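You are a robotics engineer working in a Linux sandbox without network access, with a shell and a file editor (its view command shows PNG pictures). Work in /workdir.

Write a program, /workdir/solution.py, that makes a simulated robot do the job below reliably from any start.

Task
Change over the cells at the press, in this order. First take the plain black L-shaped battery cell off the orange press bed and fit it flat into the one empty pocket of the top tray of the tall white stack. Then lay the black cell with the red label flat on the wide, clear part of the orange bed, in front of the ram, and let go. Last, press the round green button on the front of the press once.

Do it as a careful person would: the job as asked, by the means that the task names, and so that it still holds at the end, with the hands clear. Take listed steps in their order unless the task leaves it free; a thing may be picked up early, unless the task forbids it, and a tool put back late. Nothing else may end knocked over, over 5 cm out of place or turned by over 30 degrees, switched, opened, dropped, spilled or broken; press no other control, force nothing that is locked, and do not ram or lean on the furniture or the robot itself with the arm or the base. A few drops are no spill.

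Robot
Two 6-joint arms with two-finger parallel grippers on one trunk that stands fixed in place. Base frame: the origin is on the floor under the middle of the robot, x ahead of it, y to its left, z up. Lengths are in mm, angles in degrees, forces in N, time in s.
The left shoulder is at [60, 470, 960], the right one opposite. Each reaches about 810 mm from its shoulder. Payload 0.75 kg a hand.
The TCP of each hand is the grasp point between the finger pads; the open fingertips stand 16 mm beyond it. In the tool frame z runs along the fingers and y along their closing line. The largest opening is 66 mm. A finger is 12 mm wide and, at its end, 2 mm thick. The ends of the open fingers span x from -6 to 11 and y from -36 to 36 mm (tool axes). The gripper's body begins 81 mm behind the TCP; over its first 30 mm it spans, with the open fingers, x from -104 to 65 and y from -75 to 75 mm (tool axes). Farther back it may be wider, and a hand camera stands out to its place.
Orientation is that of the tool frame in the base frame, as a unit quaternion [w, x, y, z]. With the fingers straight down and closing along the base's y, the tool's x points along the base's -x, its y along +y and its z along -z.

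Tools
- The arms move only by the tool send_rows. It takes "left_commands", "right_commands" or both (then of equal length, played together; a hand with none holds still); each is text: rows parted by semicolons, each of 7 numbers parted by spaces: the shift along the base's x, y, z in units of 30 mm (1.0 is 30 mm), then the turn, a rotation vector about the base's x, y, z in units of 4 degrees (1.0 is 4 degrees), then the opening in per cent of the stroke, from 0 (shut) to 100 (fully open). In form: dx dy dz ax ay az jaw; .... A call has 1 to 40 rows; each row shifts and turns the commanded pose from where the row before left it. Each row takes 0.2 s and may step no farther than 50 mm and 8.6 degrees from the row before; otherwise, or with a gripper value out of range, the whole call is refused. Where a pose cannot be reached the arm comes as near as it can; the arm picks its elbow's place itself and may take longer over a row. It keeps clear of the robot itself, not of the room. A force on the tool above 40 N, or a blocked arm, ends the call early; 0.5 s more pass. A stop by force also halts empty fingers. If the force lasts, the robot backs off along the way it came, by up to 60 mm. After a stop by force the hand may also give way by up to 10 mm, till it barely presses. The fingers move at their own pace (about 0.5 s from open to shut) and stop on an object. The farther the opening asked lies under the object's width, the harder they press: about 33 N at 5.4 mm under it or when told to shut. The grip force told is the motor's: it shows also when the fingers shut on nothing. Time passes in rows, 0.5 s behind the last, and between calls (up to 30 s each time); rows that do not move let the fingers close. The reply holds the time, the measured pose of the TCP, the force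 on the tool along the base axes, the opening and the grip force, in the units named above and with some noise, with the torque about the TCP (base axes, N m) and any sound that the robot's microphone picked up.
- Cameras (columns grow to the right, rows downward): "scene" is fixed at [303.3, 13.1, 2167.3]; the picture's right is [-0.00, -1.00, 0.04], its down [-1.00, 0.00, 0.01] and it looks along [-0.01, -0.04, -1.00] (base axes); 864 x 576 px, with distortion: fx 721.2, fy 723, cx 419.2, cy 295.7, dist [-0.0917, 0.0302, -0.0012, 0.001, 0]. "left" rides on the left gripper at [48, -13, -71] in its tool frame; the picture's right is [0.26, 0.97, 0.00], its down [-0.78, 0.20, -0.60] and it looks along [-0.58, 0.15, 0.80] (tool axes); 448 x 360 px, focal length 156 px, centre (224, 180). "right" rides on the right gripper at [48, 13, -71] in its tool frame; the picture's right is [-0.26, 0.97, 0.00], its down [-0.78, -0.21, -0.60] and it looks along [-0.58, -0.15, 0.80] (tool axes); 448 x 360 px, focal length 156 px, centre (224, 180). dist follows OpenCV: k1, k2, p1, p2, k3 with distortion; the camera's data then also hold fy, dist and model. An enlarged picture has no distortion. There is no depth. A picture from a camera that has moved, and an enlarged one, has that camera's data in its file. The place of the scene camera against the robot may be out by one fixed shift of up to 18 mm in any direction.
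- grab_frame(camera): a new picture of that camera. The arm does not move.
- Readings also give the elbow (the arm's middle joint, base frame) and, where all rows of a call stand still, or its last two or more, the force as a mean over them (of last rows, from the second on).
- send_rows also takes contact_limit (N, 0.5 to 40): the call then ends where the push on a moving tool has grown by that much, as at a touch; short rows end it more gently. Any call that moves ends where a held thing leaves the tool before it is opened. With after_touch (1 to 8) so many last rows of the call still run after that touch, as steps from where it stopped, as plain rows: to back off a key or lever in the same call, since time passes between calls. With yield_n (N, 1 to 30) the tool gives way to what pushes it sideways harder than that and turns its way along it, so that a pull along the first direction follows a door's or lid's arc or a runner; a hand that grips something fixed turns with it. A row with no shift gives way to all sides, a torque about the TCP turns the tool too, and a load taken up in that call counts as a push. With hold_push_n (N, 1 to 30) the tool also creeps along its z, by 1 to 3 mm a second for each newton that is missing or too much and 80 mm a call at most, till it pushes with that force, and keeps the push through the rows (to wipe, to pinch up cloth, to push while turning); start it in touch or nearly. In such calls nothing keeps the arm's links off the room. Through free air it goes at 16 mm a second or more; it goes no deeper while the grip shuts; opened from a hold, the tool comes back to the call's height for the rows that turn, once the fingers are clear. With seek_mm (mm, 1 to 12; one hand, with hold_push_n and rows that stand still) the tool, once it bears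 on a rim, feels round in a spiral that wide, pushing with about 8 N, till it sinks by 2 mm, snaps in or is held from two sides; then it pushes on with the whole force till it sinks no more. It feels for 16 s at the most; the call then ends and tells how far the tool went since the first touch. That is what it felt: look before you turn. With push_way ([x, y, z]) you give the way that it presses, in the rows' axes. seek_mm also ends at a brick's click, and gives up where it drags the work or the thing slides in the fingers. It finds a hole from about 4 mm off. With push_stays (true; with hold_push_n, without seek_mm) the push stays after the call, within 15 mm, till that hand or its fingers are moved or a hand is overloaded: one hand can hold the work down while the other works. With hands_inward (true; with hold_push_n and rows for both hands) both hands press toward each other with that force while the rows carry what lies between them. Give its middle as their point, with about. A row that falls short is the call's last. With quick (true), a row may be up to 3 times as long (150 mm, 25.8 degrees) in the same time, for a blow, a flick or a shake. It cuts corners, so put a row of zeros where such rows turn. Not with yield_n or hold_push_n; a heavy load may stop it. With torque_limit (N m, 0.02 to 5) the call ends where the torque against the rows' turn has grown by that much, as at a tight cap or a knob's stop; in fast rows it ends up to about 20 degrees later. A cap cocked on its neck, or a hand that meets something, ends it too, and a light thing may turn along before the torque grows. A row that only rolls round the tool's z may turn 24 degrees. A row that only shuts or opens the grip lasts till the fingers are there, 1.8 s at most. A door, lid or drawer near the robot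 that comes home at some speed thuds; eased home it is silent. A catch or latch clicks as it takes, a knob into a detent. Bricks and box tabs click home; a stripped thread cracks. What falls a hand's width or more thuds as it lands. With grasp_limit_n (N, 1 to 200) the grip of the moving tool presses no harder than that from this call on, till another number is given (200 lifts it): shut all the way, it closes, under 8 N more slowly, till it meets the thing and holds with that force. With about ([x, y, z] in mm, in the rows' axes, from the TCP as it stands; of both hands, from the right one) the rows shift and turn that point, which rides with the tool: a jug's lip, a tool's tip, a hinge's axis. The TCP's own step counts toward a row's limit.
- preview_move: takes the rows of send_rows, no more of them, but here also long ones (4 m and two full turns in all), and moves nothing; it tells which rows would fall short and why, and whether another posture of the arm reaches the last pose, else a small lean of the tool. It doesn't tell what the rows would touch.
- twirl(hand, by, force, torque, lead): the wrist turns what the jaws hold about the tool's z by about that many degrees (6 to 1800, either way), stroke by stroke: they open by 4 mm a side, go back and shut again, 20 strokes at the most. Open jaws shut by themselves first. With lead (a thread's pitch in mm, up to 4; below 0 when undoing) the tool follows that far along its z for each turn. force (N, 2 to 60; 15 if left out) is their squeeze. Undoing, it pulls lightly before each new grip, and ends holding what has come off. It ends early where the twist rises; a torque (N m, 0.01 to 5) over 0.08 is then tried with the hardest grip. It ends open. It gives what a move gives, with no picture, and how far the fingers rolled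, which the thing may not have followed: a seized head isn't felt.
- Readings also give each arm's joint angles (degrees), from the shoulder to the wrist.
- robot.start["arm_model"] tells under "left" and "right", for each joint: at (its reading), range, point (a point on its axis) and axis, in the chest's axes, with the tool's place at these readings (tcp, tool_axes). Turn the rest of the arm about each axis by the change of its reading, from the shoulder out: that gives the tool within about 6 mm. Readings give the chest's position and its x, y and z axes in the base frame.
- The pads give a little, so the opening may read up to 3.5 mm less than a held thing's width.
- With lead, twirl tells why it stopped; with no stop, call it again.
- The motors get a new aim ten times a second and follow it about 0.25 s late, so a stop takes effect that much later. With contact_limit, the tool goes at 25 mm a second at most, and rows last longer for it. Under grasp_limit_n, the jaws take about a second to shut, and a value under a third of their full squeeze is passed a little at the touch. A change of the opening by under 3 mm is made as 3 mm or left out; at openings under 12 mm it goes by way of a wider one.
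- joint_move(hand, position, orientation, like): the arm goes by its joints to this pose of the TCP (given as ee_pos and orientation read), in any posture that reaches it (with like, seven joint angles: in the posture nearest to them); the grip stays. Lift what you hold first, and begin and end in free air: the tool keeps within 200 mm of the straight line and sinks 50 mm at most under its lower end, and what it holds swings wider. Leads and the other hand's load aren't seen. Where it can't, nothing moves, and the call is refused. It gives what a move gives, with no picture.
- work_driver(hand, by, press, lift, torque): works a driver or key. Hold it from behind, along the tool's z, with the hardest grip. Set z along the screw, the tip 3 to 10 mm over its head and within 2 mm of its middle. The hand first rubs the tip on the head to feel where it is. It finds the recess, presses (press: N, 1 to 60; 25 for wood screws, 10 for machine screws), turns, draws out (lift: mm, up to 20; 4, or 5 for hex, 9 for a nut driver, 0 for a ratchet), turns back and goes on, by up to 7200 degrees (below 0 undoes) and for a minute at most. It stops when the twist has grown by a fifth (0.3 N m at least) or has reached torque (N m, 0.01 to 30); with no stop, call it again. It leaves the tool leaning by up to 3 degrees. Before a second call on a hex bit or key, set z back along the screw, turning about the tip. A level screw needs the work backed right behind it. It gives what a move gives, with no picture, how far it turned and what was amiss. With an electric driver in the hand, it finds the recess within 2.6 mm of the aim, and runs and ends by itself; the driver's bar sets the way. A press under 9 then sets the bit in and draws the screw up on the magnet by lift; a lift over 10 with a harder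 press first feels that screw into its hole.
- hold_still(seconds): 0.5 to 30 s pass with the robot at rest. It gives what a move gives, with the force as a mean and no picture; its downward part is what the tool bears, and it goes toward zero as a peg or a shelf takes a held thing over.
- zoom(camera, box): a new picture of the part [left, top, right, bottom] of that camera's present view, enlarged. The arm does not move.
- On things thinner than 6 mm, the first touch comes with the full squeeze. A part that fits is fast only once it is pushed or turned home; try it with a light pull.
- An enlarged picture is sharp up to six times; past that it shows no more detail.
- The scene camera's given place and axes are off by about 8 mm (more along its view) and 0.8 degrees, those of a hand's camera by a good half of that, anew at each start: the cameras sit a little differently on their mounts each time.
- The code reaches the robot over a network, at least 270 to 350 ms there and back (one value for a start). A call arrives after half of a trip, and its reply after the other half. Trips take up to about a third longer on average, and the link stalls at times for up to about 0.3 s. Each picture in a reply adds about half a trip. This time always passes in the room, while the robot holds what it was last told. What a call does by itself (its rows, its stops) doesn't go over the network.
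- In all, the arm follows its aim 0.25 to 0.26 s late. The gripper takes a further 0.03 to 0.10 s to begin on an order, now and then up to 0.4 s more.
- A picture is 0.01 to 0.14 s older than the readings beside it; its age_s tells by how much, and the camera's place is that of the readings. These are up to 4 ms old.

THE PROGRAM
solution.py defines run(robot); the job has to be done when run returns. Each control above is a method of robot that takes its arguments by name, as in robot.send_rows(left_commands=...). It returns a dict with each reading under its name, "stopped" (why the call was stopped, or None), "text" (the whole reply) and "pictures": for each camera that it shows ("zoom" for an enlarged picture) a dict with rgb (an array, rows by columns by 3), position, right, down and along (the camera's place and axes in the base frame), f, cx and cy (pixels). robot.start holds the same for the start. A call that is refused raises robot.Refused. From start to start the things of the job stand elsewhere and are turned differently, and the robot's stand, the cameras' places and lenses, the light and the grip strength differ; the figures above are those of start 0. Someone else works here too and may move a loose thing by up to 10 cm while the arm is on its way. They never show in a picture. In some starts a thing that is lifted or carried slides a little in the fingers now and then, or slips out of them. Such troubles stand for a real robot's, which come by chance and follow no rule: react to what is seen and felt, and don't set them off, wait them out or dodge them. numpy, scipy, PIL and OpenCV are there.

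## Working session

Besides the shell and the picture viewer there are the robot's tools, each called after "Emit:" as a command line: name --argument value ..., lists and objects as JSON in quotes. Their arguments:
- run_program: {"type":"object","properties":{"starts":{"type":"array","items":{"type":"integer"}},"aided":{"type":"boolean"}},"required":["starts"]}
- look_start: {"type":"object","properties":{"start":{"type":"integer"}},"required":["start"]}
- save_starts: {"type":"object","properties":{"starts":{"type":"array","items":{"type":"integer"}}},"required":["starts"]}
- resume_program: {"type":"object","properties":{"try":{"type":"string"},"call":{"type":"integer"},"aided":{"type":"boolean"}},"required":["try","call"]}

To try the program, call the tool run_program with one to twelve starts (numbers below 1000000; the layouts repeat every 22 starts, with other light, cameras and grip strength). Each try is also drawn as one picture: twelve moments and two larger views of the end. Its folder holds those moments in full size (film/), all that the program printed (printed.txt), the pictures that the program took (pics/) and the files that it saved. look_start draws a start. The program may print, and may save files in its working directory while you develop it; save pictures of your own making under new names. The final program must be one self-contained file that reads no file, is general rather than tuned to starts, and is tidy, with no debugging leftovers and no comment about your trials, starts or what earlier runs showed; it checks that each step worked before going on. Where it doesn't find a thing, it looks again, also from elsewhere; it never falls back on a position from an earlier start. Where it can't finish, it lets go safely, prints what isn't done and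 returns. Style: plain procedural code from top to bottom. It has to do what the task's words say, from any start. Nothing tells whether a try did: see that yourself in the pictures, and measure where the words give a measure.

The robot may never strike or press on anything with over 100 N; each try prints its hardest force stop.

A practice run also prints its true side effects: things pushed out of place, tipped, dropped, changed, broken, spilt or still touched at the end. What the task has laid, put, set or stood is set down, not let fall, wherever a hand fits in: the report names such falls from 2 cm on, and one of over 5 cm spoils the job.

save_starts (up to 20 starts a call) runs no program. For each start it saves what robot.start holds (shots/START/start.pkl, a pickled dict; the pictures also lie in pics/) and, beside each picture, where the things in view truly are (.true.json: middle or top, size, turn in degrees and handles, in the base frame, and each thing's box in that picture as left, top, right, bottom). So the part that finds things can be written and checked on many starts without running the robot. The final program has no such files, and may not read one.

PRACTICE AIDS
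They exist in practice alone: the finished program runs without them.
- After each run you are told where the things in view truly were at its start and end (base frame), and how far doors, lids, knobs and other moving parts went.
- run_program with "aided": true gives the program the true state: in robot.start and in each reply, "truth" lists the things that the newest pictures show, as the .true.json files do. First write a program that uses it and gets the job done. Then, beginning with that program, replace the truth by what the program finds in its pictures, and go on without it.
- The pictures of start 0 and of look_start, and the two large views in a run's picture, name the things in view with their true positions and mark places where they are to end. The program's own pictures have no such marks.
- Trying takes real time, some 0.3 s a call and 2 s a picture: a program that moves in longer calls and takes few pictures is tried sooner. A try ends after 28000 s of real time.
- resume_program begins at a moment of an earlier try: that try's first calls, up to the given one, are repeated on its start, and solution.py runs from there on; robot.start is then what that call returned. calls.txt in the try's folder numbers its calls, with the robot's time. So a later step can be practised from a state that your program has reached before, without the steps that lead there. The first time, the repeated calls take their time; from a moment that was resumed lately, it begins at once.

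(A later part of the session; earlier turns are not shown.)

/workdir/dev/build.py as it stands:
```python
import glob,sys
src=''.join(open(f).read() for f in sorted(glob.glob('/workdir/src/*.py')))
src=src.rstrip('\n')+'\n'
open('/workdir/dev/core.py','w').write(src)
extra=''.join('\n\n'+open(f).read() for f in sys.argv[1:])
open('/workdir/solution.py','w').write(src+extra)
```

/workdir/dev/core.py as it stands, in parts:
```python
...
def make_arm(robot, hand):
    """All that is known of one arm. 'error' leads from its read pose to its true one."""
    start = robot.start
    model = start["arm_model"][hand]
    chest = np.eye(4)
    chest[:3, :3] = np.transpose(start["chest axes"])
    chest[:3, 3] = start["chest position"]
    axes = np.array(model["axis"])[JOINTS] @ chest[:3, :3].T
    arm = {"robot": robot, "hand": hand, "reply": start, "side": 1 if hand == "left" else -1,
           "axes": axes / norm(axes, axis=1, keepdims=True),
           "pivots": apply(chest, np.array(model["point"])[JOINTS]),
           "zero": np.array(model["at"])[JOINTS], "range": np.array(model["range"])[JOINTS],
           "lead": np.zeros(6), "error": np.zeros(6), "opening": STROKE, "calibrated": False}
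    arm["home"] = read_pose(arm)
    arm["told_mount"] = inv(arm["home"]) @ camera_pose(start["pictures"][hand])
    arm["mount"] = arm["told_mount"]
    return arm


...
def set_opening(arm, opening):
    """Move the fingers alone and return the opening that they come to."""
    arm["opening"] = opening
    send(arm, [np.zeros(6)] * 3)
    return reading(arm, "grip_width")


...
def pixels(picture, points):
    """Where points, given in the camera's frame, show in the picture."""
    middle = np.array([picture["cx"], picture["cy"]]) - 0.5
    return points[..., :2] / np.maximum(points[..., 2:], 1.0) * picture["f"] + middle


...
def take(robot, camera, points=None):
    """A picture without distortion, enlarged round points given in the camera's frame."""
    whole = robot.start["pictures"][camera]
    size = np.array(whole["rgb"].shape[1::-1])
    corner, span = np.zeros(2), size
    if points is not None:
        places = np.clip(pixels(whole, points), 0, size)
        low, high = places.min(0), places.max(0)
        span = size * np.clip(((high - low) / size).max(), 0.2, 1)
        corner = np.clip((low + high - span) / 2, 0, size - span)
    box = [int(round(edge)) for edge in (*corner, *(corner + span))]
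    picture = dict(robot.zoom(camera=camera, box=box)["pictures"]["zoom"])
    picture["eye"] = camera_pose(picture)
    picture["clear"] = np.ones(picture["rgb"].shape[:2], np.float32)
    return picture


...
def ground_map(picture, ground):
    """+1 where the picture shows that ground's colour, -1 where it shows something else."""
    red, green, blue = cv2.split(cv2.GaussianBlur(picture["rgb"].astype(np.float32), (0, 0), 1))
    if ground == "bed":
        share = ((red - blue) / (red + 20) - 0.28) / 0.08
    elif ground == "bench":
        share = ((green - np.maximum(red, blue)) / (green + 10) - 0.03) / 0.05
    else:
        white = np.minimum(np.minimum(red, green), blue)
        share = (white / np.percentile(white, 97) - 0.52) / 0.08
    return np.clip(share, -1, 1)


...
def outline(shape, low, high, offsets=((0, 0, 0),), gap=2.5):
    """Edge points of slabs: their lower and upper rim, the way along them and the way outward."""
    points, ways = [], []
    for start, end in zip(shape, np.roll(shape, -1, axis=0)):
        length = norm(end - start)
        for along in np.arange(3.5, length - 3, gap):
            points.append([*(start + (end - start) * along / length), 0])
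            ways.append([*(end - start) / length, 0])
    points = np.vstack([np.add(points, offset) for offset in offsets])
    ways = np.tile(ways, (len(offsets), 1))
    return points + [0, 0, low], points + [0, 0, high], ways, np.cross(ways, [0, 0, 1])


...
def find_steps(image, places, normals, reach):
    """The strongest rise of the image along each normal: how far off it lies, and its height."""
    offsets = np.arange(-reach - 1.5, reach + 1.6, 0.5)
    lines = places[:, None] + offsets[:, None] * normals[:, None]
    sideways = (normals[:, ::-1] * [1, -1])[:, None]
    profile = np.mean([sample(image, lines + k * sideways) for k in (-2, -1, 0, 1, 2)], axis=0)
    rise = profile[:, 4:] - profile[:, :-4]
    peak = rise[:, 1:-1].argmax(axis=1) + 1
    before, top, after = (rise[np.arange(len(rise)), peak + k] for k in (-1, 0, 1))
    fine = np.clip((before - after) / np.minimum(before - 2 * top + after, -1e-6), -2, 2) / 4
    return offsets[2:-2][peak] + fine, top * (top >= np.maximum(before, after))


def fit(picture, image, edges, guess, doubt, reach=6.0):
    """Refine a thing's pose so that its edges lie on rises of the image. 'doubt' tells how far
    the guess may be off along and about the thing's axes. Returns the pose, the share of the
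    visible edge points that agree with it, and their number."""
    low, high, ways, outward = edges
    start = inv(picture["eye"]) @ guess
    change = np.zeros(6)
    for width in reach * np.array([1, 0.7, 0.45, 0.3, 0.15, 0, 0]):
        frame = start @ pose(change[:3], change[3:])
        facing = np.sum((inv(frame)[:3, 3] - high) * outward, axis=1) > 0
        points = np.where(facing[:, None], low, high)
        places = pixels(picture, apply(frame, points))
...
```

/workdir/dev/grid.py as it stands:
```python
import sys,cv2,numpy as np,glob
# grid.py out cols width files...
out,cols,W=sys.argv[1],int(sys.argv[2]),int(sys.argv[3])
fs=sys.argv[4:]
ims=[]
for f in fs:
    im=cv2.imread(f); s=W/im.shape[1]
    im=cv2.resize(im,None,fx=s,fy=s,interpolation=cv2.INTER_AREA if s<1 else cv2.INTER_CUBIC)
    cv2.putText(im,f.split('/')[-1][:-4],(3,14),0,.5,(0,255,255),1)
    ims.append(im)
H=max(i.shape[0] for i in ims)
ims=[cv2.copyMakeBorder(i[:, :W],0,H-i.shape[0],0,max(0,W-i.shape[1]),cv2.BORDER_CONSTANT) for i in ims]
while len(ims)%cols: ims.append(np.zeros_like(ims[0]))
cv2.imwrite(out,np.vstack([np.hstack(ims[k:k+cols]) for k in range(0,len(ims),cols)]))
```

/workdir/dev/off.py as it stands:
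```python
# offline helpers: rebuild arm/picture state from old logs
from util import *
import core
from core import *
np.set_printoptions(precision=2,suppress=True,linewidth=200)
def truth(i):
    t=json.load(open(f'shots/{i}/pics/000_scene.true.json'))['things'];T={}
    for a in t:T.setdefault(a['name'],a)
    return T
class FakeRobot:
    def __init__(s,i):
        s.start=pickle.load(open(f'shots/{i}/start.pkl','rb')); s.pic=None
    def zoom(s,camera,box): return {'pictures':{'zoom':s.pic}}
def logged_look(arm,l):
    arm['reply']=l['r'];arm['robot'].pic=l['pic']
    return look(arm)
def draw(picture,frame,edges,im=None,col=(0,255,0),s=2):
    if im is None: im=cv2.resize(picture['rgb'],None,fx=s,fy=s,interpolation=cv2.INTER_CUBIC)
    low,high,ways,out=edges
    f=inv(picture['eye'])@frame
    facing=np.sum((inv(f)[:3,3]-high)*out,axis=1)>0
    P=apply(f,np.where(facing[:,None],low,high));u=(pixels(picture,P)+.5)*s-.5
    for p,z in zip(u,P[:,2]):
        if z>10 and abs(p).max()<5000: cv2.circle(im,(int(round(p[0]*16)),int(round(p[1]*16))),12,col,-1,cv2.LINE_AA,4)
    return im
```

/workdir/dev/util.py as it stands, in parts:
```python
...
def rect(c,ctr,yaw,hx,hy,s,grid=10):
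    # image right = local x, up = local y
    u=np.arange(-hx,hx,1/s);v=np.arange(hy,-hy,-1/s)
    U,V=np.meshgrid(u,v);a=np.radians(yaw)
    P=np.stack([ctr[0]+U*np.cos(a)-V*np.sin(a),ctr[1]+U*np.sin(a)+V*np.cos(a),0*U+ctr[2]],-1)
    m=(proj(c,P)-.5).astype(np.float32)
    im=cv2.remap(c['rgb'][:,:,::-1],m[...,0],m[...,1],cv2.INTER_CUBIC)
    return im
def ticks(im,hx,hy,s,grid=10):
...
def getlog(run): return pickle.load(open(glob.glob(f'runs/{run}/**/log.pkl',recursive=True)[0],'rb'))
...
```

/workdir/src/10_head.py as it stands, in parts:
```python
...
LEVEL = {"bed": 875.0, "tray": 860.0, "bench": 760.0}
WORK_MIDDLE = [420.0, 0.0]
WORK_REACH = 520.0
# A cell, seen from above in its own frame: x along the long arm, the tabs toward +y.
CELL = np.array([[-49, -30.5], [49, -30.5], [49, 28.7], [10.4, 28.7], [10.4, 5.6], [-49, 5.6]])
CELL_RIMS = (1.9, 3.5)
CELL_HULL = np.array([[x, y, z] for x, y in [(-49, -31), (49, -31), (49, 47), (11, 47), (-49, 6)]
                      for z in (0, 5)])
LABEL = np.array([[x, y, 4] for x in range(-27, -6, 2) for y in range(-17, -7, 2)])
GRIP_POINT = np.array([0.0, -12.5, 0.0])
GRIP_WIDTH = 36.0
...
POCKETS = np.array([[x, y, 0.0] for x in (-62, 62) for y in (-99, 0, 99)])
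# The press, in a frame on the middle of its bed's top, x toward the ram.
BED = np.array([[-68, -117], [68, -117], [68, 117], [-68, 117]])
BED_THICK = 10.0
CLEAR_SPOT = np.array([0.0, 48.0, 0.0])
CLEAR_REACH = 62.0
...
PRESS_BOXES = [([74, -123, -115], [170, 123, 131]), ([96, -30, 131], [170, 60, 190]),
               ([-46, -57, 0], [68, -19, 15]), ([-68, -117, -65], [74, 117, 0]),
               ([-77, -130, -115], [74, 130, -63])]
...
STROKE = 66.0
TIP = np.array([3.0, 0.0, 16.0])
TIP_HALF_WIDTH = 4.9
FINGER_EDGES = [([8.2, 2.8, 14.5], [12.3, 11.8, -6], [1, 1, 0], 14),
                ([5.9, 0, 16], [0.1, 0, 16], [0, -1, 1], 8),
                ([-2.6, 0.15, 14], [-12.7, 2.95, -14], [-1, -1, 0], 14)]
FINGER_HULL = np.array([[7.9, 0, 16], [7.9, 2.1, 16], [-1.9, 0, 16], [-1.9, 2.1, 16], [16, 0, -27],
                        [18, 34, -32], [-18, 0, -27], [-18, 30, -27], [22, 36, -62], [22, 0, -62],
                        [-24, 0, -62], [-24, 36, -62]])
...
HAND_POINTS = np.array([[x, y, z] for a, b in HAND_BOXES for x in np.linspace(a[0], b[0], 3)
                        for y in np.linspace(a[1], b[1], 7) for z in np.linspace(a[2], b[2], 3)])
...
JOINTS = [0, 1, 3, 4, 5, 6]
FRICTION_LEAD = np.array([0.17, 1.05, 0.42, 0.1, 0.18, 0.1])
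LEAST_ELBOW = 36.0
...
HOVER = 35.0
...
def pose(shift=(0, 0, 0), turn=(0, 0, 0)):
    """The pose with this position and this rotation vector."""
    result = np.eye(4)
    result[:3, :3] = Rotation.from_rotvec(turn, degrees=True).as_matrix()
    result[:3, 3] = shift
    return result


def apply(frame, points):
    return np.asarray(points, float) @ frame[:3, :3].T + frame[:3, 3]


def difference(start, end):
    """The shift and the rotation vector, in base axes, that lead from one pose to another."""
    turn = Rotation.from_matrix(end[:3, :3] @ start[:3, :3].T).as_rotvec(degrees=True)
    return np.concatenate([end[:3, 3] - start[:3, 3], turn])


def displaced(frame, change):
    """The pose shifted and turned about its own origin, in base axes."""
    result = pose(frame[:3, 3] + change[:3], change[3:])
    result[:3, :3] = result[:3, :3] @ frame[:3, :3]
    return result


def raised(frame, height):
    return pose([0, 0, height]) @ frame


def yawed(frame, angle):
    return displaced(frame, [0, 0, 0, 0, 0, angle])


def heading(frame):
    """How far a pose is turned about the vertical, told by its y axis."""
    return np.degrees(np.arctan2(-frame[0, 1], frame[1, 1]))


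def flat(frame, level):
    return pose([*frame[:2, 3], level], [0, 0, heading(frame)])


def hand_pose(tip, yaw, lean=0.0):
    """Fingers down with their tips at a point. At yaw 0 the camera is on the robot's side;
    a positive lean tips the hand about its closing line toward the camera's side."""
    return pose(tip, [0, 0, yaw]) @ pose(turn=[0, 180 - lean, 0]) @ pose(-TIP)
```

```bash
cd /workdir; cat > src/20_arm.py <<'E'
# ---------------------------------------------------------------- arms

def make_arm(robot, hand):
    """All that is known of one arm. 'error' leads from its read pose to its true one."""
    start = robot.start
    model = start["arm_model"][hand]
    chest = np.eye(4)
    chest[:3, :3] = np.transpose(start["chest axes"])
    chest[:3, 3] = start["chest position"]
    axes = np.array(model["axis"])[JOINTS] @ chest[:3, :3].T
    arm = {"robot": robot, "hand": hand, "reply": start, "side": 1 if hand == "left" else -1,
           "axes": axes / norm(axes, axis=1, keepdims=True),
           "pivots": apply(chest, np.array(model["point"])[JOINTS]),
           "zero": np.array(model["at"])[JOINTS], "range": np.array(model["range"])[JOINTS],
           "lead": np.zeros(6), "error": np.zeros(6), "opening": STROKE, "calibrated": False}
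    arm["home"] = read_pose(arm)
    arm["mount"] = inv(arm["home"]) @ camera_pose(start["pictures"][hand])
    return arm


def reading(arm, name):
    return np.array(arm["reply"][f"{arm['hand']}_{name}"], float)


def read_pose(arm):
    result = pose(reading(arm, "ee_pos"))
    result[:3, :3] = Rotation.from_quat(np.roll(reading(arm, "orientation"), -1)).as_matrix()
    return result


def true_pose(arm):
    return displaced(read_pose(arm), arm["error"])


def bearing(arm, point):
    """The direction in which a point lies from the arm's shoulder."""
    return np.degrees(np.arctan2(point[1] - arm["pivots"][0, 1], point[0] - arm["pivots"][0, 0]))


def forward(arm, angles):
    """The tool's pose at these joint angles, and its change per degree of each joint."""
    turns = Rotation.from_rotvec(arm["axes"] * (angles - arm["zero"])[:, None], degrees=True)
    frame, axes, pivots = np.eye(4), [], []
    for axis, pivot, turn in zip(arm["axes"], arm["pivots"], turns.as_matrix()):
        axes.append(frame[:3, :3] @ axis)
        pivots.append(apply(frame, pivot))
        joint = np.eye(4)
        joint[:3, :3], joint[:3, 3] = turn, pivot - turn @ pivot
        frame = frame @ joint
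    frame = frame @ arm["home"]
    sweep = np.radians(np.cross(axes, frame[:3, 3] - pivots))
    return frame, np.hstack([sweep, axes]).T


def solve(arm, goal, angles):
    """Joint angles, near the given ones, that bring the read pose as near the goal as can be."""
    low, high = arm["range"].T + [[3], [-3]]
    low[2], low[5], high[5] = LEAST_ELBOW - 15, -np.inf, np.inf
    for _ in range(15):
        frame, rates = forward(arm, angles)
        change = np.linalg.lstsq(rates, difference(frame, goal), rcond=1e-4)[0]
        last, angles = angles, np.clip(angles + change / max(1, abs(change).max() / 30), low, high)
        if abs(angles - last).max() < 0.02:
            break
    return angles


def joints(arm):
    return solve(arm, read_pose(arm), reading(arm, "joint angles")[JOINTS])


def posture(arm, goal):
    """The joint angles for a true pose, elbow up and with the wrist's roll within a half turn."""
    goal = displaced(goal, -arm["error"])
    waist = -arm["side"] * bearing(arm, goal[:3, 3])
    angles = solve(arm, goal, np.array([waist, 20, 80, 0, 80, waist + arm["side"] * heading(goal)]))
    angles[5] = (angles[5] + 180) % 360 - 180
    return angles


def within_reach(arm, goal):
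    """The pose, drawn toward the shoulder as far as the arm's length demands."""
    way = (arm["pivots"][0] - goal[:3, 3]) * [1, 1, 0]
    for _ in range(25):
        if posture(arm, goal)[2] >= LEAST_ELBOW:
            break
        goal = pose(8 * way / norm(way)) @ goal
    return goal


def trace(arm, goals):
    """The joint angles along straight lines through true poses. The hand turns about the
    vertical, so that what it holds stays level, and the way round that the wrist allows."""
    here, path = read_pose(arm), [joints(arm)]
    for goal in goals:
        end = displaced(goal, -arm["error"])
        travel = posture(arm, goal) - path[-1]
        yaw = heading(end) - heading(here)
        yaw += 360 * round((arm["side"] * (travel[5] - travel[0]) - yaw) / 360)
        change = difference(here, yawed(end, -yaw))
        count = int(max(norm(change[:3]) / 25, (norm(change[3:]) + abs(yaw)) / 7)) + 1
        for part in np.arange(1, count + 1) / count:
            path.append(solve(arm, yawed(displaced(here, part * change), part * yaw), path[-1]))
        here = end
    return path


def send(arm, steps, **options):
    """Play steps (shift and rotation vector); returns why the robot stopped, or None."""
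    rows = []
    for change in steps:
        count = int(max(norm(change[:3]) / 48, norm(change[3:]) / 8.4)) + 1
        numbers = [*change[:3] / count / 30, *change[3:] / count / 4, 100 * arm["opening"] / STROKE]
        rows += [" ".join(f"{number:.4f}" for number in numbers)] * count
    for first in range(0, len(rows), 40):
        options[arm["hand"] + "_commands"] = ";".join(rows[first:first + 40])
        arm["reply"] = arm["robot"].send_rows(**options)
        if arm["reply"]["stopped"]:
            return arm["reply"]["stopped"]
    return None


def move(arm, *goals):
    """Go through true poses, leading each joint by its friction; returns why it stopped, or None."""
    path, lead = trace(arm, goals), arm["lead"]
    aims = [forward(arm, path[0] + lead)[0]]
    for last, angles in zip(path, path[1:]):
        lead = np.clip(lead + 20 * (angles - last), -FRICTION_LEAD, FRICTION_LEAD)
        aims.append(forward(arm, angles + lead)[0])
    stopped = send(arm, [difference(*pair) for pair in zip(aims, aims[1:])] + [np.zeros(6)])
    reached = joints(arm)
    stuck = np.clip(lead + path[-1] - reached, -FRICTION_LEAD, FRICTION_LEAD)
    arm["lead"] = np.where(abs(reached - path[0]) > 0.3, lead, stuck)
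    return stopped


def clearance(tool, bed):
    """The least distance between the hand's body and the press."""
    points = apply(inv(bed) @ tool, HAND_POINTS)
    gaps = [np.maximum(low - points, points - high) for low, high in PRESS_BOXES]
    return min((norm(np.maximum(gap, 0), axis=1) + np.minimum(gap.max(1), 0)).min() for gap in gaps)


def strain(arm, angles, bed):
    """0 for an easy posture; it grows near the press and near the limits of the joints."""
    tool = displaced(forward(arm, angles)[0], arm["error"])
    return (max(0, 12 - clearance(tool, bed)) ** 2 / 4 + max(0, LEAST_ELBOW + 8 - angles[2]) ** 2 / 8
            + max(0, abs(angles[5]) - 155) ** 2 / 8)


def travel(arm, goal, bed):
    """Go up, across and down to a pose, turning at the end of the way that has more room."""
    here, best = true_pose(arm), None
    for rise in (0, 40, 80):
        top = max(here[2, 3], goal[2, 3]) + rise
        start, end = raised(here, top - here[2, 3]), raised(goal, top - goal[2, 3])
        for place, turn in ((end, start), (start, end)):
            corner = turn.copy()
            corner[:3, 3] = place[:3, 3]
            goals = [within_reach(arm, point) for point in (start, corner, end)] + [goal]
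            cost = max(strain(arm, angles, bed) for angles in trace(arm, goals)) + rise / 20
            if best is None or cost < best[0]:
                best = cost, goals
        if best[0] < rise / 20 + 2:
            break
    return move(arm, *best[1])


def set_opening(arm, opening):
    arm["opening"] = opening
    send(arm, [np.zeros(6)] * 3)


def holding(arm):
    return arm["opening"] < GRIP_WIDTH and abs(reading(arm, "grip_width") - GRIP_WIDTH + 1.5) < 5


def park(arm):
    """Lift the hand and take it out to its side, clear of the work and of the scene camera's view."""
    here, rest = true_pose(arm), hand_pose([330, 540 * arm["side"], 1060], 0)
    if norm(here[:3, 3] - rest[:3, 3]) > 60:
        lifted = within_reach(arm, raised(here, max(0, 1000 - here[2, 3])))
        move(arm, lifted, pose(rest[:3, 3] - lifted[:3, 3]) @ lifted, rest)


E
cat > src/30_vis.py <<'E'
# ---------------------------------------------------------------- pictures

def camera_pose(picture):
    result = pose(picture["position"])
    axes = np.transpose([picture["right"], picture["down"], picture["along"]])
    result[:3, :3] = Rotation.from_matrix(axes).as_matrix()
    return result


def pixels(picture, points):
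    """Where points, given in the camera's frame, show in the picture."""
    middle = np.array([picture["cx"], picture["cy"]]) - 0.5
    return points[..., :2] / np.maximum(points[..., 2:], 1.0) * picture["f"] + middle


def sample(image, places, outside=None):
    places = np.clip(places, -1e4, 1e4).astype(np.float32)
    border = cv2.BORDER_REPLICATE if outside is None else cv2.BORDER_CONSTANT
    return cv2.remap(image, places[..., 0], places[..., 1], cv2.INTER_LINEAR,
                     borderMode=border, borderValue=outside or 0)


def take(robot, camera, points=None):
    """A picture without distortion, enlarged round points given in the camera's frame.
    Its 'eye' is the camera's pose and its 'clear' marks the pixels that are not hidden."""
    whole = robot.start["pictures"][camera]
    size = np.array(whole["rgb"].shape[1::-1])
    corner, span = np.zeros(2), size
    if points is not None:
        places = np.clip(pixels(whole, points), 0, size)
        low, high = places.min(0), places.max(0)
        span = size * np.clip(((high - low) / size).max(), 0.2, 1)
        corner = np.clip((low + high - span) / 2, 0, size - span)
    box = [int(round(edge)) for edge in (*corner, *(corner + span))]
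    picture = dict(robot.zoom(camera=camera, box=box)["pictures"]["zoom"])
    picture["eye"] = camera_pose(picture)
    picture["clear"] = np.ones(picture["rgb"].shape[:2], np.float32)
    return picture


def hide(picture, points, margin):
    """Leave out the part of a picture that a body covers, given by its corners in the room."""
    corners = pixels(picture, apply(inv(picture["eye"]), points)).clip(-2e4, 2e4).astype(np.int32)
    picture["clear"] = picture["clear"].copy()
    hull = cv2.convexHull(corners)
    cv2.fillConvexPoly(picture["clear"], hull, 0)
    cv2.polylines(picture["clear"], [hull], True, 0, int(2 * picture["f"] * np.radians(margin)) + 1)


def look_down(robot):
    """The scene camera's picture of the work area."""
    area = [[WORK_MIDDLE[0] + x, WORK_MIDDLE[1] + y, LEVEL["bench"]]
            for x in (-WORK_REACH / 2, WORK_REACH / 2) for y in (-WORK_REACH, WORK_REACH)]
    return take(robot, "scene", apply(inv(camera_pose(robot.start["pictures"]["scene"])), area))


def look(arm):
    """A picture of the hand's camera, with the fingers left out."""
    picture, tool = take(arm["robot"], arm["hand"]), true_pose(arm)
    picture["eye"] = tool @ arm["mount"]
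    finger = FINGER_HULL + [0, reading(arm, "grip_width") / 2, 0]
    for side in (-1, 1):
        hide(picture, apply(tool, finger * [1, side, 1]), 1.3 if arm["calibrated"] else 4.5)
    return picture


def contrast(picture, ground):
    """An image in which that ground is bright and a black thing on it is dark."""
    red, green, blue = cv2.split(picture["rgb"].astype(np.float32))
    if ground == "bed":
        return red - blue
    if ground == "bench":
        return 3 * np.maximum(green - (red + blue) / 2, -12)
    return (red + green + blue) / 3


def ground_map(picture, ground):
    """+1 where the picture shows that ground's colour, -1 where it shows something else."""
    red, green, blue = cv2.split(cv2.GaussianBlur(picture["rgb"].astype(np.float32), (0, 0), 1))
    if ground == "bed":
        share = ((red - blue) / (red + 20) - 0.28) / 0.08
    elif ground == "bench":
        share = ((green - np.maximum(red, blue)) / (green + 10) - 0.03) / 0.05
    else:
        white = np.minimum(np.minimum(red, green), blue)
        share = (white / np.percentile(white, 97) - 0.52) / 0.08
    return np.clip(share, -1, 1) * picture["clear"]


def search(picture, ground, shapes, place, reach, turn):
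    """Match flat shapes in the plane of 'place', within a reach and a turn of it. Each shape
    is an outline with what is expected inside and round it: the ground (+) or not (-).
    Returns the best pose and its score, which is 1 for a whole and perfect match."""
    grain = 2.0 if reach < 150 else 3.0
    half = int((max(norm(shape[0], axis=1).max() for shape in shapes) + 12) / grain)
    cells = int(reach / grain)
    x, y = np.meshgrid(*[np.arange(-cells - half, cells + half + 1) * grain] * 2)
    places = pixels(picture, apply(inv(picture["eye"]) @ place, np.dstack([x, y, 0 * x])))
    view = sample(ground_map(picture, ground), places, outside=0.0)
    pattern = np.zeros((2 * half + 1,) * 2, np.float32)
    for corners, inside, around in shapes:
        inner = np.zeros(pattern.shape, np.uint8)
        cv2.fillPoly(inner, [np.round((corners / grain + half) * 16).astype(np.int32)], 1, shift=4)
        ring = (cv2.distanceTransform(1 - inner, cv2.DIST_L2, 3) * grain <= 10) & (inner == 0)
        pattern += (inside * (inner / inner.sum()) + around * ring / ring.sum()) / 2 / len(shapes)

    def match(yaw):
        turned = cv2.warpAffine(pattern, cv2.getRotationMatrix2D((half, half), -yaw, 1), pattern.shape)
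        scores = cv2.matchTemplate(view, turned, cv2.TM_CCORR)
        row, column = np.unravel_index(scores.argmax(), scores.shape)
        return float(scores.max()), (column - cells) * grain, (row - cells) * grain, yaw

    rough = max(match(float(yaw)) for yaw in range(-turn, turn + 1, 5))
    score, x, y, yaw = max(match(rough[3] + step) for step in range(-2, 3))
    return place @ pose([x, y, 0], [0, 0, yaw]), score


def outline(shape, low, high, offsets=((0, 0, 0),)):
    """Edge points of slabs: their lower and upper rim, the way along them and the way outward."""
    points, ways = [], []
    for start, end in zip(shape, np.roll(shape, -1, axis=0)):
        length = norm(end - start)
        for along in np.arange(3.5, length - 3, 2.5):
            points.append([*(start + (end - start) * along / length), 0])
            ways.append([*(end - start) / length, 0])
    points = np.vstack([np.add(points, offset) for offset in offsets])
    ways = np.tile(ways, (len(offsets), 1))
    return points + [0, 0, low], points + [0, 0, high], ways, np.cross(ways, [0, 0, 1])


def finger_edges(opening):
    points, ways, outward = [], [], []
    for mirror in ([1, -1, 1], [1, 1, 1]):
        for start, end, out, count in FINGER_EDGES:
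            points += list((np.linspace(start, end, count) + [0, opening / 2, 0]) * mirror)
            ways += [np.subtract(end, start) * mirror / norm(np.subtract(end, start))] * count
            outward += [np.multiply(out, mirror)] * count
    return np.array(points), np.array(points), np.array(ways), np.array(outward)


def find_steps(image, places, normals, reach):
    """The strongest rise of the image along each normal: how far off it lies, and its height."""
    offsets = np.arange(-reach - 1.5, reach + 1.6, 0.5)
    lines = places[:, None] + offsets[:, None] * normals[:, None]
    sideways = (normals[:, ::-1] * [1, -1])[:, None]
    profile = np.mean([sample(image, lines + k * sideways) for k in (-2, -1, 0, 1, 2)], axis=0)
    rise = profile[:, 4:] - profile[:, :-4]
    peak = rise[:, 1:-1].argmax(axis=1) + 1
    before, top, after = (rise[np.arange(len(rise)), peak + k] for k in (-1, 0, 1))
    fine = np.clip((before - after) / np.minimum(before - 2 * top + after, -1e-6), -2, 2) / 4
    return offsets[2:-2][peak] + fine, top * (top >= np.maximum(before, after))


def fit(picture, image, edges, guess, doubt):
    """Refine a thing's pose so that its edges lie on rises of the image. 'doubt' tells how far
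    the guess may be off along and about the thing's axes. Returns the pose, the share of the
    visible edge points that agree with it, and their number."""
    low, high, ways, outward = edges
    start, doubt = inv(picture["eye"]) @ guess, np.array(doubt, float)
    change = np.zeros(6)
    for reach in (doubt[:3].max() + 2) * np.array([1, 0.7, 0.45, 0.3, 0.15, 0, 0]):
        frame = start @ pose(change[:3], change[3:])
        facing = np.sum((inv(frame)[:3, 3] - high) * outward, axis=1) > 0
        points = np.where(facing[:, None], low, high)
        places = pixels(picture, apply(frame, points))
        seen = sample(picture["clear"], places[None], outside=0.0)[0] > 0.99
        seen &= apply(frame, points)[:, 2] > 20
        if seen.sum() < 15:
            return guess, 0.0, 0
        points, places = points[seen], places[seen]
        normals = (pixels(picture, apply(frame, points + ways[seen])) - places)[:, ::-1] * [1, -1]
        away = pixels(picture, apply(frame, points + outward[seen])) - places
        normals *= (np.sign(np.sum(normals * away, axis=1)) / norm(normals, axis=1))[:, None]
        scale = picture["f"] / np.median(apply(frame, points)[:, 2])
        span = max(2.5, reach * scale)
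        offsets, heights = find_steps(image, places, normals, round(span))
        strong = heights > max(8, 0.25 * np.percentile(heights, 70))
        found = places + offsets[:, None] * normals
        noise = max(0.35, 0.15 * scale, (span - 2.5) / 4)

        def misses(trial):
            moved = pixels(picture, apply(start @ pose(trial[:3], trial[3:]), points))
            return np.sum((moved - found) * normals, axis=1)

        def cost(trial):
            gaps = misses(trial)[strong] / noise
            return np.concatenate([np.sign(gaps) * np.sqrt(np.log1p(gaps ** 2)) / 2, trial / doubt])

        change = least_squares(cost, change, x_scale=doubt, max_nfev=15).x
    agree = strong & (abs(misses(change)) < max(1.0, 0.5 * scale))
    return guess @ pose(change[:3], change[3:]), agree.mean(), int(agree.sum())


E
cat > src/40_find.py <<'E'
# ---------------------------------------------------------------- finding things

def work_area(ground, yaw=0):
    return pose([*WORK_MIDDLE, LEVEL[ground]], [0, 0, yaw])


def view_pose(arm, point, distance, lean=15):
    """The hand at a distance from a point, pointing at it from the shoulder's side."""
    return within_reach(arm, hand_pose(point, bearing(arm, point), lean) @ pose([0, 0, -distance]))


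def survey(arm, find, *details):
    """Seek a thing with the scene camera and, failing that, with the hand's from above."""
    park(arm)
    for across in (None, None, 300, 0, -150):
        if across is None:
            found = find(look_down(arm["robot"]), *details)
        else:
            move(arm, view_pose(arm, [WORK_MIDDLE[0], across * arm["side"], LEVEL["bed"]], 230))
            found = find(look(arm), *details)
        if found is not None:
            return found
    return None


def find_bed(picture):
    """The press bed as a ground: its name, its pose and what it looks like."""
    shapes = [(BED, 1, -1)]
    found, score = search(picture, "bed", shapes, work_area("bed"), WORK_REACH, 40)
    if score < 0.45:
        return None
    return {"name": "bed", "pose": found, "shapes": shapes, "edges": outline(BED, -BED_THICK, 0)}


def match_tray(picture, place, reach):
    """The tray with five cells and an empty pocket, as a ground, with the score of the match."""
    trays = []
    for empty, pocket in enumerate(POCKETS):
        filled = np.delete(POCKETS, empty, axis=0)
        shapes = [(CELL + other[:2], -1, 1) for other in filled] + [(CELL + pocket[:2], 2, 0)]
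        found, score = search(picture, "tray", shapes, place, reach, 5)
        trays.append({"name": "tray", "pose": found, "shapes": shapes, "score": score,
                      "edges": outline(CELL, *CELL_RIMS, filled), "filled": filled, "pocket": pocket})
    return max(trays, key=lambda tray: tray["score"])


def find_tray(picture):
    cell, _ = search(picture, "tray", [(CELL, -1, 1)], work_area("tray"), WORK_REACH, 180)
    tray = match_tray(picture, work_area("tray", heading(cell)), WORK_REACH)
    return tray if tray["score"] > 0.4 else None


def has_label(picture, cell):
    places = pixels(picture, apply(inv(picture["eye"]) @ cell, LABEL))
    red, green, blue = sample(picture["rgb"].astype(np.float32), places[None])[0].T
    return np.mean(red > 1.35 * np.maximum(green, blue) + 15) > 0.15


def match_cell(picture, ground, place, reach, labelled):
    """The best match of a loose cell, with or without the label, on a ground near a place."""
    picture = dict(picture)
    for pocket in ground.get("filled", []):
        hide(picture, apply(ground["pose"], CELL_HULL + pocket), 0)
    for _ in range(3):
        cell, score = search(picture, ground["name"], [(CELL, -1, 1)],
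                             flat(place, LEVEL[ground["name"]]), reach, 180)
        if has_label(picture, cell) == labelled:
            return cell, score
        hide(picture, apply(cell, CELL_HULL), 0)
    return cell, 0.0


def find_cell(picture, grounds, labelled):
    """The ground on which the loose cell lies, and its rough pose."""
    matches = [(*match_cell(picture, ground, work_area("bench"), WORK_REACH, labelled), ground)
               for ground in grounds]
    cell, score, ground = max(matches, key=lambda match: match[1])
    return (ground, cell) if score > 0.4 else None


def fix(arm, picture, ground, anew=False):
    """Correct the hand's error by where the bed or the tray shows in its picture."""
    if "edges" not in ground:
        return True
    name, edges = ground["name"], ground["edges"]
    image = contrast(picture, name) * (-1 if name == "bed" else 1)
    fits = [fit(picture, image, edges, ground["pose"], [4, 4, 4, 2, 2, 2])]
    if anew:
        guess, _ = search(picture, name, ground["shapes"], ground["pose"], 70, 10)
        fits += [fit(picture, image, edges, guess @ pose(turn=tilt), [10, 10, 10, 4, 4, 4])
                 for tilt in ([0, 0, 0], [4, 0, 0], [-4, 0, 0], [0, 4, 0], [0, -4, 0])]
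    seen, share, count = max(fits, key=lambda result: result[2])
    if share < 0.5 or count < 40:
        return False
    arm["error"] = difference(read_pose(arm), ground["pose"] @ inv(seen) @ true_pose(arm))
    picture["eye"] = true_pose(arm) @ arm["mount"]
    return True


def measure_cell(picture, ground, guess, doubt):
    """The exact pose of a cell that shows against a ground near the guess, or None."""
    edges = outline(CELL, *CELL_RIMS)
    cell, share, count = fit(picture, contrast(picture, ground["name"]), edges, guess, doubt)
    return cell if share > 0.55 and count > 25 else None


def calibrate_camera(arm, ground, spot, bed):
    """Find where the camera sits on the hand from its view of the fingers over a bright spot."""
    for distance in (45, 35, 60):
        travel(arm, view_pose(arm, spot, distance) @ pose([distance / 2 + 10, 0, 0]), bed)
        edges = finger_edges(reading(arm, "grip_width"))
        around = [[x, y, z] for x, z in ((22, 16), (-22, -18)) for y in (-55, 55)]
        picture = take(arm["robot"], arm["hand"], apply(inv(arm["mount"]), around))
        picture["eye"] = arm["mount"]
        fingers, share, count = fit(picture, contrast(picture, ground["name"]), edges,
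                                    np.eye(4), [5, 5, 5, 0.5, 0.5, 0.5])
        if share > 0.6:
            arm["error"] = difference(read_pose(arm), true_pose(arm) @ fingers)
            arm["mount"], arm["calibrated"] = inv(fingers) @ arm["mount"], True
            return


def visit_bed(arm, bed):
    """Look at the bed from above and measure the hand's place by it."""
    for distance in (130, 170, 100):
        travel(arm, view_pose(arm, apply(bed["pose"], CLEAR_SPOT / 2), distance), bed["pose"])
        if fix(arm, look(arm), bed, anew=True):
            return True
    return False


def visit_tray(arm, rough, bed):
    """Look at the tray from above: which pocket is empty, and where the hand is over it."""
    for distance in (200, 240, 160):
        travel(arm, view_pose(arm, rough["pose"][:3, 3], distance, lean=5), bed["pose"])
        picture = look(arm)
        tray = match_tray(picture, rough["pose"], 160)
        pitch = [np.ptp(POCKETS[:, 0]), np.ptp(POCKETS[:, 1]) / 2, 1]
        rows = np.round(apply(inv(rough["pose"]), tray["pose"][:3, 3]) / pitch)
        tray["pose"] = rough["pose"] @ pose(rows * pitch)
        if fix(arm, picture, tray, anew=True):
            check = match_tray(picture, tray["pose"], 6)
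            if check["score"] > 0.6 and (check["pocket"] == tray["pocket"]).all():
                return tray
    return None


E
cat > src/50_do.py <<'E'
# ---------------------------------------------------------------- moving a cell

def inspect(arm, ground, guess, labelled, bed):
    """Look from above at a loose cell near a guess; returns its exact pose and the picture."""
    for distance in (110, 150):
        travel(arm, view_pose(arm, guess[:3, 3], distance), bed)
        picture = look(arm)
        if fix(arm, picture, ground, anew=True):
            rough, score = match_cell(picture, ground, guess, 130, labelled)
            cell = measure_cell(picture, ground, rough, [6, 6, 6, 4, 4, 4]) if score > 0.35 else None
            if cell is not None:
                return cell, picture
    return None, None


def plan_grip(arm, cell, targets, bed, picture, ground, failed):
    """Choose how to hold the cell across its long arm, so that the hand has reach and room at
    both ends and the fingertips come down on free ground. Returns the hand's pose in the cell's
    frame, the opening to come down with, the target and the choice made."""
    free, best = ground_map(picture, ground["name"]), None
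    for flip in (0, 180):
        for lean in (0, 8, -8, 15, -15, 22, 28, -22):
            lift = TIP_HALF_WIDTH * abs(np.sin(np.radians(lean)))
            grip = hand_pose(GRIP_POINT + [0, 0, lift], flip, lean)
            arrival, target = min(((strain(arm, posture(arm, raised(place, 10) @ grip), bed) + rank, rank)
                                   for rank, place in enumerate(targets)))
            for aside in (0, -4.5, 4.5, -9, 9):
                opening = min(STROKE, GRIP_WIDTH + 12 + 2 * abs(aside))
                tips = GRIP_POINT + [[x, aside + y * (opening / 2 + 1), 0] for x in (-5, 0, 5) for y in (-1, 1)]
                places = pixels(picture, apply(inv(picture["eye"]) @ cell, tips))
                blocked = np.mean(sample(free, places[None], outside=0.0) < -0.5)
                start = pose([0, aside, 0]) @ grip
                cost = (strain(arm, posture(arm, raised(cell, 10) @ start), bed) + arrival + 20 * blocked
                        + ((lean - 5) / 15) ** 2 + abs(aside) / 9 + 6 * failed.count((flip, lean, aside)))
                if best is None or cost < best[0]:
                    best = cost, start, opening, targets[target], (flip, lean, aside)
    return best[1:]


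def pick(arm, cell, grip, opening, ground, bed):
    """Bring the fingertips down on the ground beside the cell, grip it and lift it.
    Returns the cell's pose in the hand, or None with the hand empty and clear."""
    stopped = travel(arm, within_reach(arm, raised(cell @ grip, HOVER)), bed)
    settled = False
    for height in (10, -1.5, -2.5, -3.5, -3.5, None):
        picture = look(arm)
        fix(arm, picture, ground)
        cell = measure_cell(picture, ground, cell, [4, 4, 3, 2, 2, 2])
        if stopped or cell is None:
            break
        miss = difference(true_pose(arm), cell @ grip)
        settled = miss[2] > -0.7 and norm(miss[:2]) < 3.5
        if settled or height is None:
            break
        arm["opening"] = opening
        stopped = move(arm, raised(cell @ grip, height))
    if settled:
        held = inv(true_pose(arm)) @ cell @ pose([0, grip[1, 3] - GRIP_POINT[1], 0])
        set_opening(arm, 0)
        if holding(arm):
            move(arm, within_reach(arm, raised(true_pose(arm), HOVER)))
            return held if holding(arm) else let_go(arm)
    return let_go(arm)


def let_go(arm):
    """Open a little where the hand is, lift it clear and open it fully."""
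    if arm["opening"] < GRIP_WIDTH:
        set_opening(arm, GRIP_WIDTH + 9)
    move(arm, raised(true_pose(arm), 12), within_reach(arm, raised(true_pose(arm), HOVER)))
    set_opening(arm, STROKE)


def look_with_cell(arm, ground, held):
    """Measure the cell's pose in the hand, and the hand's over the ground."""
    picture, tool = look(arm), true_pose(arm)
    cell = measure_cell(picture, ground, tool @ held, [4, 1.5, 2, 2, 5, 2])
    if cell is not None:
        held = inv(tool) @ cell
    hide(picture, apply(tool @ held, CELL_HULL), 1.5)
    return held, fix(arm, picture, ground) or fix(arm, picture, ground, anew=True)


def put(arm, held, target, ground, bed):
    """Carry the cell over the target, line it up, set it down and let go.
    Returns False if it left the fingers before that."""
    travel(arm, within_reach(arm, raised(target, HOVER) @ inv(held)), bed)
    for step in range(12):
        if not holding(arm):
            break
        held, fixed = look_with_cell(arm, ground, held)
        miss = difference(true_pose(arm) @ held, target)
        slack = 1 + step / 8
        if miss[2] > -3.5 and norm(miss[:2]) < 2.5 * slack and abs(miss[5]) < 2 * slack:
            break
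        lined_up = miss[2] > -18 and norm(miss[:2]) < 1.2 * slack and norm(miss[3:]) < 1.2 * slack
        move(arm, raised(target, -1.5 if lined_up or step > 9 else 12) @ inv(held))
    kept = holding(arm)
    let_go(arm)
    return kept


def lies_in_pocket(cell, pocket):
    miss = apply(inv(pocket) @ cell, np.c_[CELL, 0 * CELL[:, 0]])
    return abs(miss[:, :2] - CELL).max() < 5 and abs(miss[:, 2]).max() < 2.5


def lies_on_bed(cell, spot):
    corners = apply(inv(spot) @ cell, np.c_[CELL, 0 * CELL[:, 0]])
    return abs(corners[:, :2]).max() < CLEAR_REACH and abs(corners[:, 2]).max() < 4


def transfer(arm, labelled, grounds, goal, targets, lies_right, bed):
    """Move a cell to one of the targets on the goal's ground, until it is seen to lie right."""
    guess, failed = None, []
    for attempt in range(9):
        guess = guess or survey(arm, find_cell, grounds, labelled)
        if guess is None:
            return False
        ground = guess[0]
        cell, picture = inspect(arm, *guess, labelled, bed)
        if cell is None:
            guess = None
        elif ground is goal and lies_right(cell, targets[0]):
            return True
        elif attempt < 8:
            grip, opening, target, choice = plan_grip(arm, cell, targets, bed, picture, ground, failed)
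            held = pick(arm, cell, grip, opening, ground, bed)
            if held is None:
                guess = ground, cell
                failed.append(choice)
            else:
                guess = (goal, target) if put(arm, held, target, goal, bed) else None
    return False


E
cat > src/70_run.py <<'E'
# ---------------------------------------------------------------- the job

def change_over(left, right):
    """Do the three steps in their order; returns what is not done, or None."""
    park(left)
    park(right)
    bed = survey(left, find_bed)
    tray = bed and survey(left, find_tray)
    tray = tray and visit_tray(left, tray, bed)
    if not tray:
        return "the press bed or the empty pocket was not found; nothing was moved"
    bench, press = {"name": "bench"}, bed["pose"]
    pocket = tray["pose"] @ pose(tray["pocket"])
    calibrate_camera(left, tray, pocket[:3, 3], press)
    if not transfer(left, False, [bed, tray, bench], tray, [pocket], lies_in_pocket, press):
        return "the plain cell is not in its pocket, the red-label cell not laid, the button not pressed"
    park(left)

    spot = press @ pose(CLEAR_SPOT)
    spots = [yawed(spot, yaw) for yaw in (-90, 0, 180, 90)]
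    if visit_bed(right, bed):
        calibrate_camera(right, bed, spot[:3, 3], press)
    if not transfer(right, True, [bench, bed], bed, spots, lies_on_bed, press):
        return "the red-label cell does not lie on the bed, the button is not pressed"
    return None


def run(robot):
    left, right = make_arm(robot, "left"), make_arm(robot, "right")
    missing = change_over(left, right)
    park(left)
    park(right)
    print(f"Not done: {missing}." if missing else "Done.")
E
cat > dev/wrap.py <<'E'
# ---- development wrapper: records all calls and traces the steps
import pickle as _pk, time as _tm, traceback as _tb
np.set_printoptions(precision=1, suppress=True, linewidth=200)
_LOG = []; _OUT = []
def _say(*a):
    _OUT.append(' '.join(str(x) for x in a))
class _Rec:
    def __init__(s, r): s.r = r; s.start = r.start; s.Refused = r.Refused
    def __getattr__(s, n):
        def f(**k):
            out = getattr(s.r, n)(**k)
            _LOG.append((n, k, out))
            if out.get('stopped'): _say('  STOP', len(_LOG), out['stopped'])
            for l in out.get('text', '').split('\n'):
                if 'sound' in l.lower() or 'heard' in l.lower(): _say('  SOUND', len(_LOG), l[:200])
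            return out
        return f
def _p(f):
    if f is None: return None
    return np.r_[f[:3, 3], heading(f), np.degrees(f[:2, 2]) * np.sign(f[2, 2])]
def _hook(name, show):
    old = globals()[name]
    def f(*a, **k):
        out = old(*a, **k)
        try: _say('%3d %s' % (len(_LOG), name), show(out, *a, **k))
        except Exception as e: _say(name, 'hook failed', repr(e))
        return out
    globals()[name] = f
_FITS = []
_fit = fit
def fit(picture, image, edges, guess, doubt):
    out = _fit(picture, image, edges, guess, doubt)
    _FITS.append((len(_LOG), dict(picture), edges, guess, out)); return out
_lf = lambda: '%.2f/%d' % _FITS[-1][4][1:]
_hook('find_bed', lambda o, p: o and _p(o['pose']))
_hook('match_tray', lambda o, *a: (_p(o['pose']), o['pocket'][:2], round(o['score'], 2)))
_hook('match_cell', lambda o, p, g, *a: (g['name'], _p(o[0]), round(o[1], 2)))
_hook('fix', lambda o, arm, p, g, anew=False: (g['name'], o, arm['error'], 'edges' in g and '%.2f/%d' % max((f[4][1:] for f in _FITS[-(6 if anew else 1):]), key=lambda r: r[1])))
_hook('measure_cell', lambda o, *a: (_p(o), _lf()))
_hook('calibrate_camera', lambda o, arm, *a: (arm['calibrated'], arm['mount'][:3, 3], _lf()))
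_hook('plan_grip', lambda o, *a: (o[1], _p(o[2]), o[3]))
_hook('move', lambda o, arm, *g: (arm['hand'], _p(g[-1] @ pose(TIP)), 'miss', difference(g[-1], true_pose(arm)), 'w', float(reading(arm, 'grip_width')), 'e%d' % reading(arm, 'joint angles')[3], 'F', reading(arm, 'contact_force').round()))
_hook('set_opening', lambda o, arm, w: (w, float(reading(arm, 'grip_width')), float(reading(arm, 'gripper_force'))))
_hook('pick', lambda o, *a: o is not None)
_hook('put', lambda o, *a: o)
_hook('lies_in_pocket', lambda o, c, p: (o, _p(inv(p) @ c)))
_hook('lies_on_bed', lambda o, c, p: (o, _p(inv(p) @ c)))
_run = run
def run(robot):
    t = _tm.process_time()
    try: _run(_Rec(robot))
    except Exception: _say(_tb.format_exc()); print(_tb.format_exc()[-900:])
    finally:
        _say('cpu', _tm.process_time() - t)
        if not getattr(robot, 'replay', False):
            _pk.dump((robot.start, _LOG), open('log.pkl', 'wb'))
            open('trace.txt', 'w').write('\n'.join(_OUT).replace('array(', '').replace('np.float64', '').replace('np.True_', 'True').replace(',', '') + '\n')
E
python3 dev/build.py dev/wrap.py; cat > dev/t12.py <<'E'
from off import *
import time
for run,i in(('005_start7',7),('005_start2',2)):
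    L=getlog(run);R=FakeRobot(i)
    for k in(0,1,2):
        R.pic=L[k]['pic'];p=look_down(R);t=time.time()
        if k==0:
            b=find_bed(p);print(b['pose'][:3,3],heading(b['pose']));c=match_cell(p,b,work_area('bed'),520,False);print(c[0][:3,3],heading(c[0]),c[1])
        if k==1:b=find_tray(p);print(b['pose'][:3,3],heading(b['pose']),b['score'],b['pocket'])
        if k==2:c=match_cell(p,{'name':'bench'},work_area('bed'),520,True);print(c[0][:3,3],heading(c[0]),c[1]);cv2.imwrite(f'v/r{i}.png',ticks(rect(p,c[0][:3,3]+[0,0,4],heading(c[0]),60,50,6),60,50,6))
        print(time.time()-t)
E
python3 dev/t12.py && python3 dev/grid.py v/a.png 2 720 v/r7.png v/r2.png
```

```text
[423. -66. 875.] -0.0
[420.  -6. 875.] -96.00000000000001 0.8060116767883301
0.1954362392425537
[432. 246. 860.] -89.99999999999999 0.9478198885917664 [62.  0.  0.]
0.32012128829956055
[ 384. -357.  760.] -89.99999999999999 0.8721811175346375
0.1906287670135498
[435.  -6. 875.] -0.0
[423.  33. 875.] -0.0 0.8303614258766174
0.16864657402038574
[435. 309. 860.] -88.0 0.8850852847099304 [62.  0.  0.]
0.30341410636901855
[ 402. -297.  760.] -89.99999999999999 0.8486883640289307
0.17737340927124023
```

View /workdir/v/a.png

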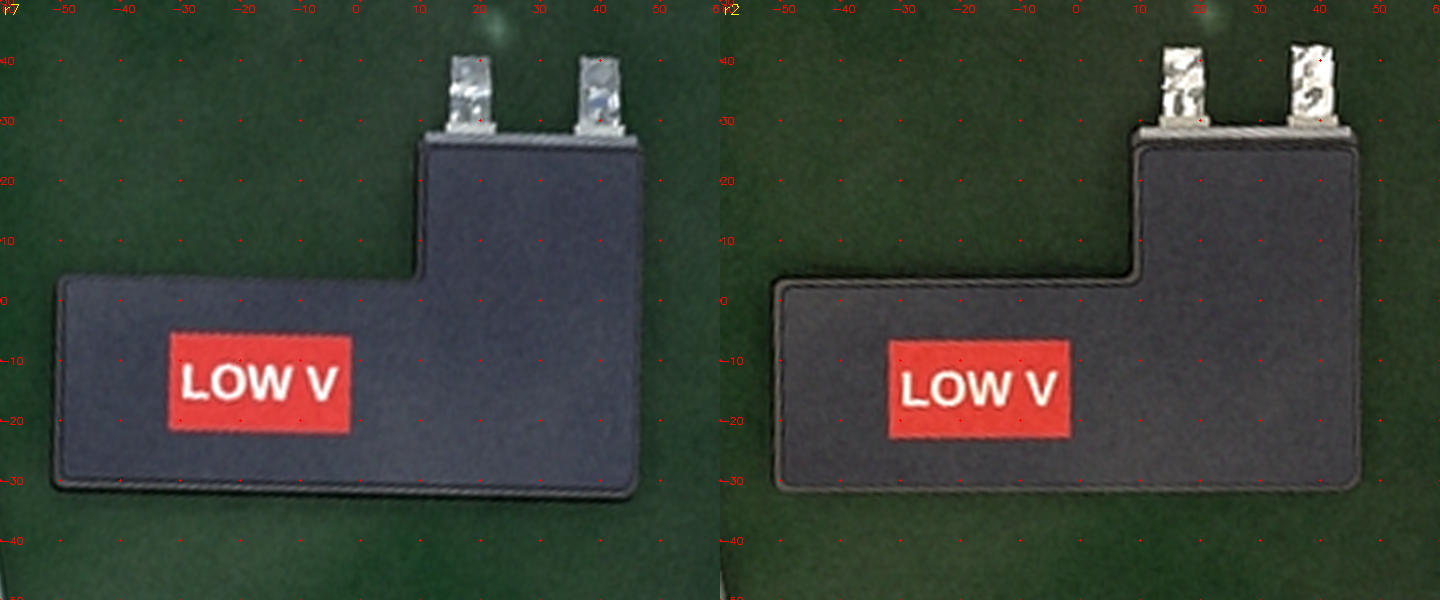

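```bash
cd /workdir; python3 - <<'E'
import re
def sub(f,a,b):
    s=open(f).read(); assert s.count(a)>=1,(f,a); open(f,'w').write(s.replace(a,b))
sub('src/10_head.py','CELL = np.array([[-49, -30.5], [49, -30.5], [49, 28.7], [10.4, 28.7], [10.4, 5.6], [-49, 5.6]])','CELL = np.array([[10.4, 28.7], [10.4, 5.6], [-49, 5.6], [-49, -30.5], [49, -30.5], [49, 28.7]])')
sub('src/10_head.py','range(-27, -6, 2) for y in range(-17, -7, 2)','range(-28, -1, 2) for y in range(-19, -6, 2)')
sub('src/10_head.py','(49, 47), (11, 47)','(49, 44), (11, 44)')
sub('src/10_head.py','[68, 117], [-68, 117]])','[68, 117], [-68, 117], [-68, -117]])')
sub('src/30_vis.py','zip(shape, np.roll(shape, -1, axis=0))','zip(shape, shape[1:])')
E
cat > dev/sub.py <<'E'
def sub(f,a,b,n=1):
    f='/workdir/src/'+f if '/' not in f else f
    s=open(f).read(); assert s.count(a)==n,(f,a,s.count(a)); open(f,'w').write(s.replace(a,b))
E
python3 dev/build.py dev/wrap.py
```

```text
(no output)
```

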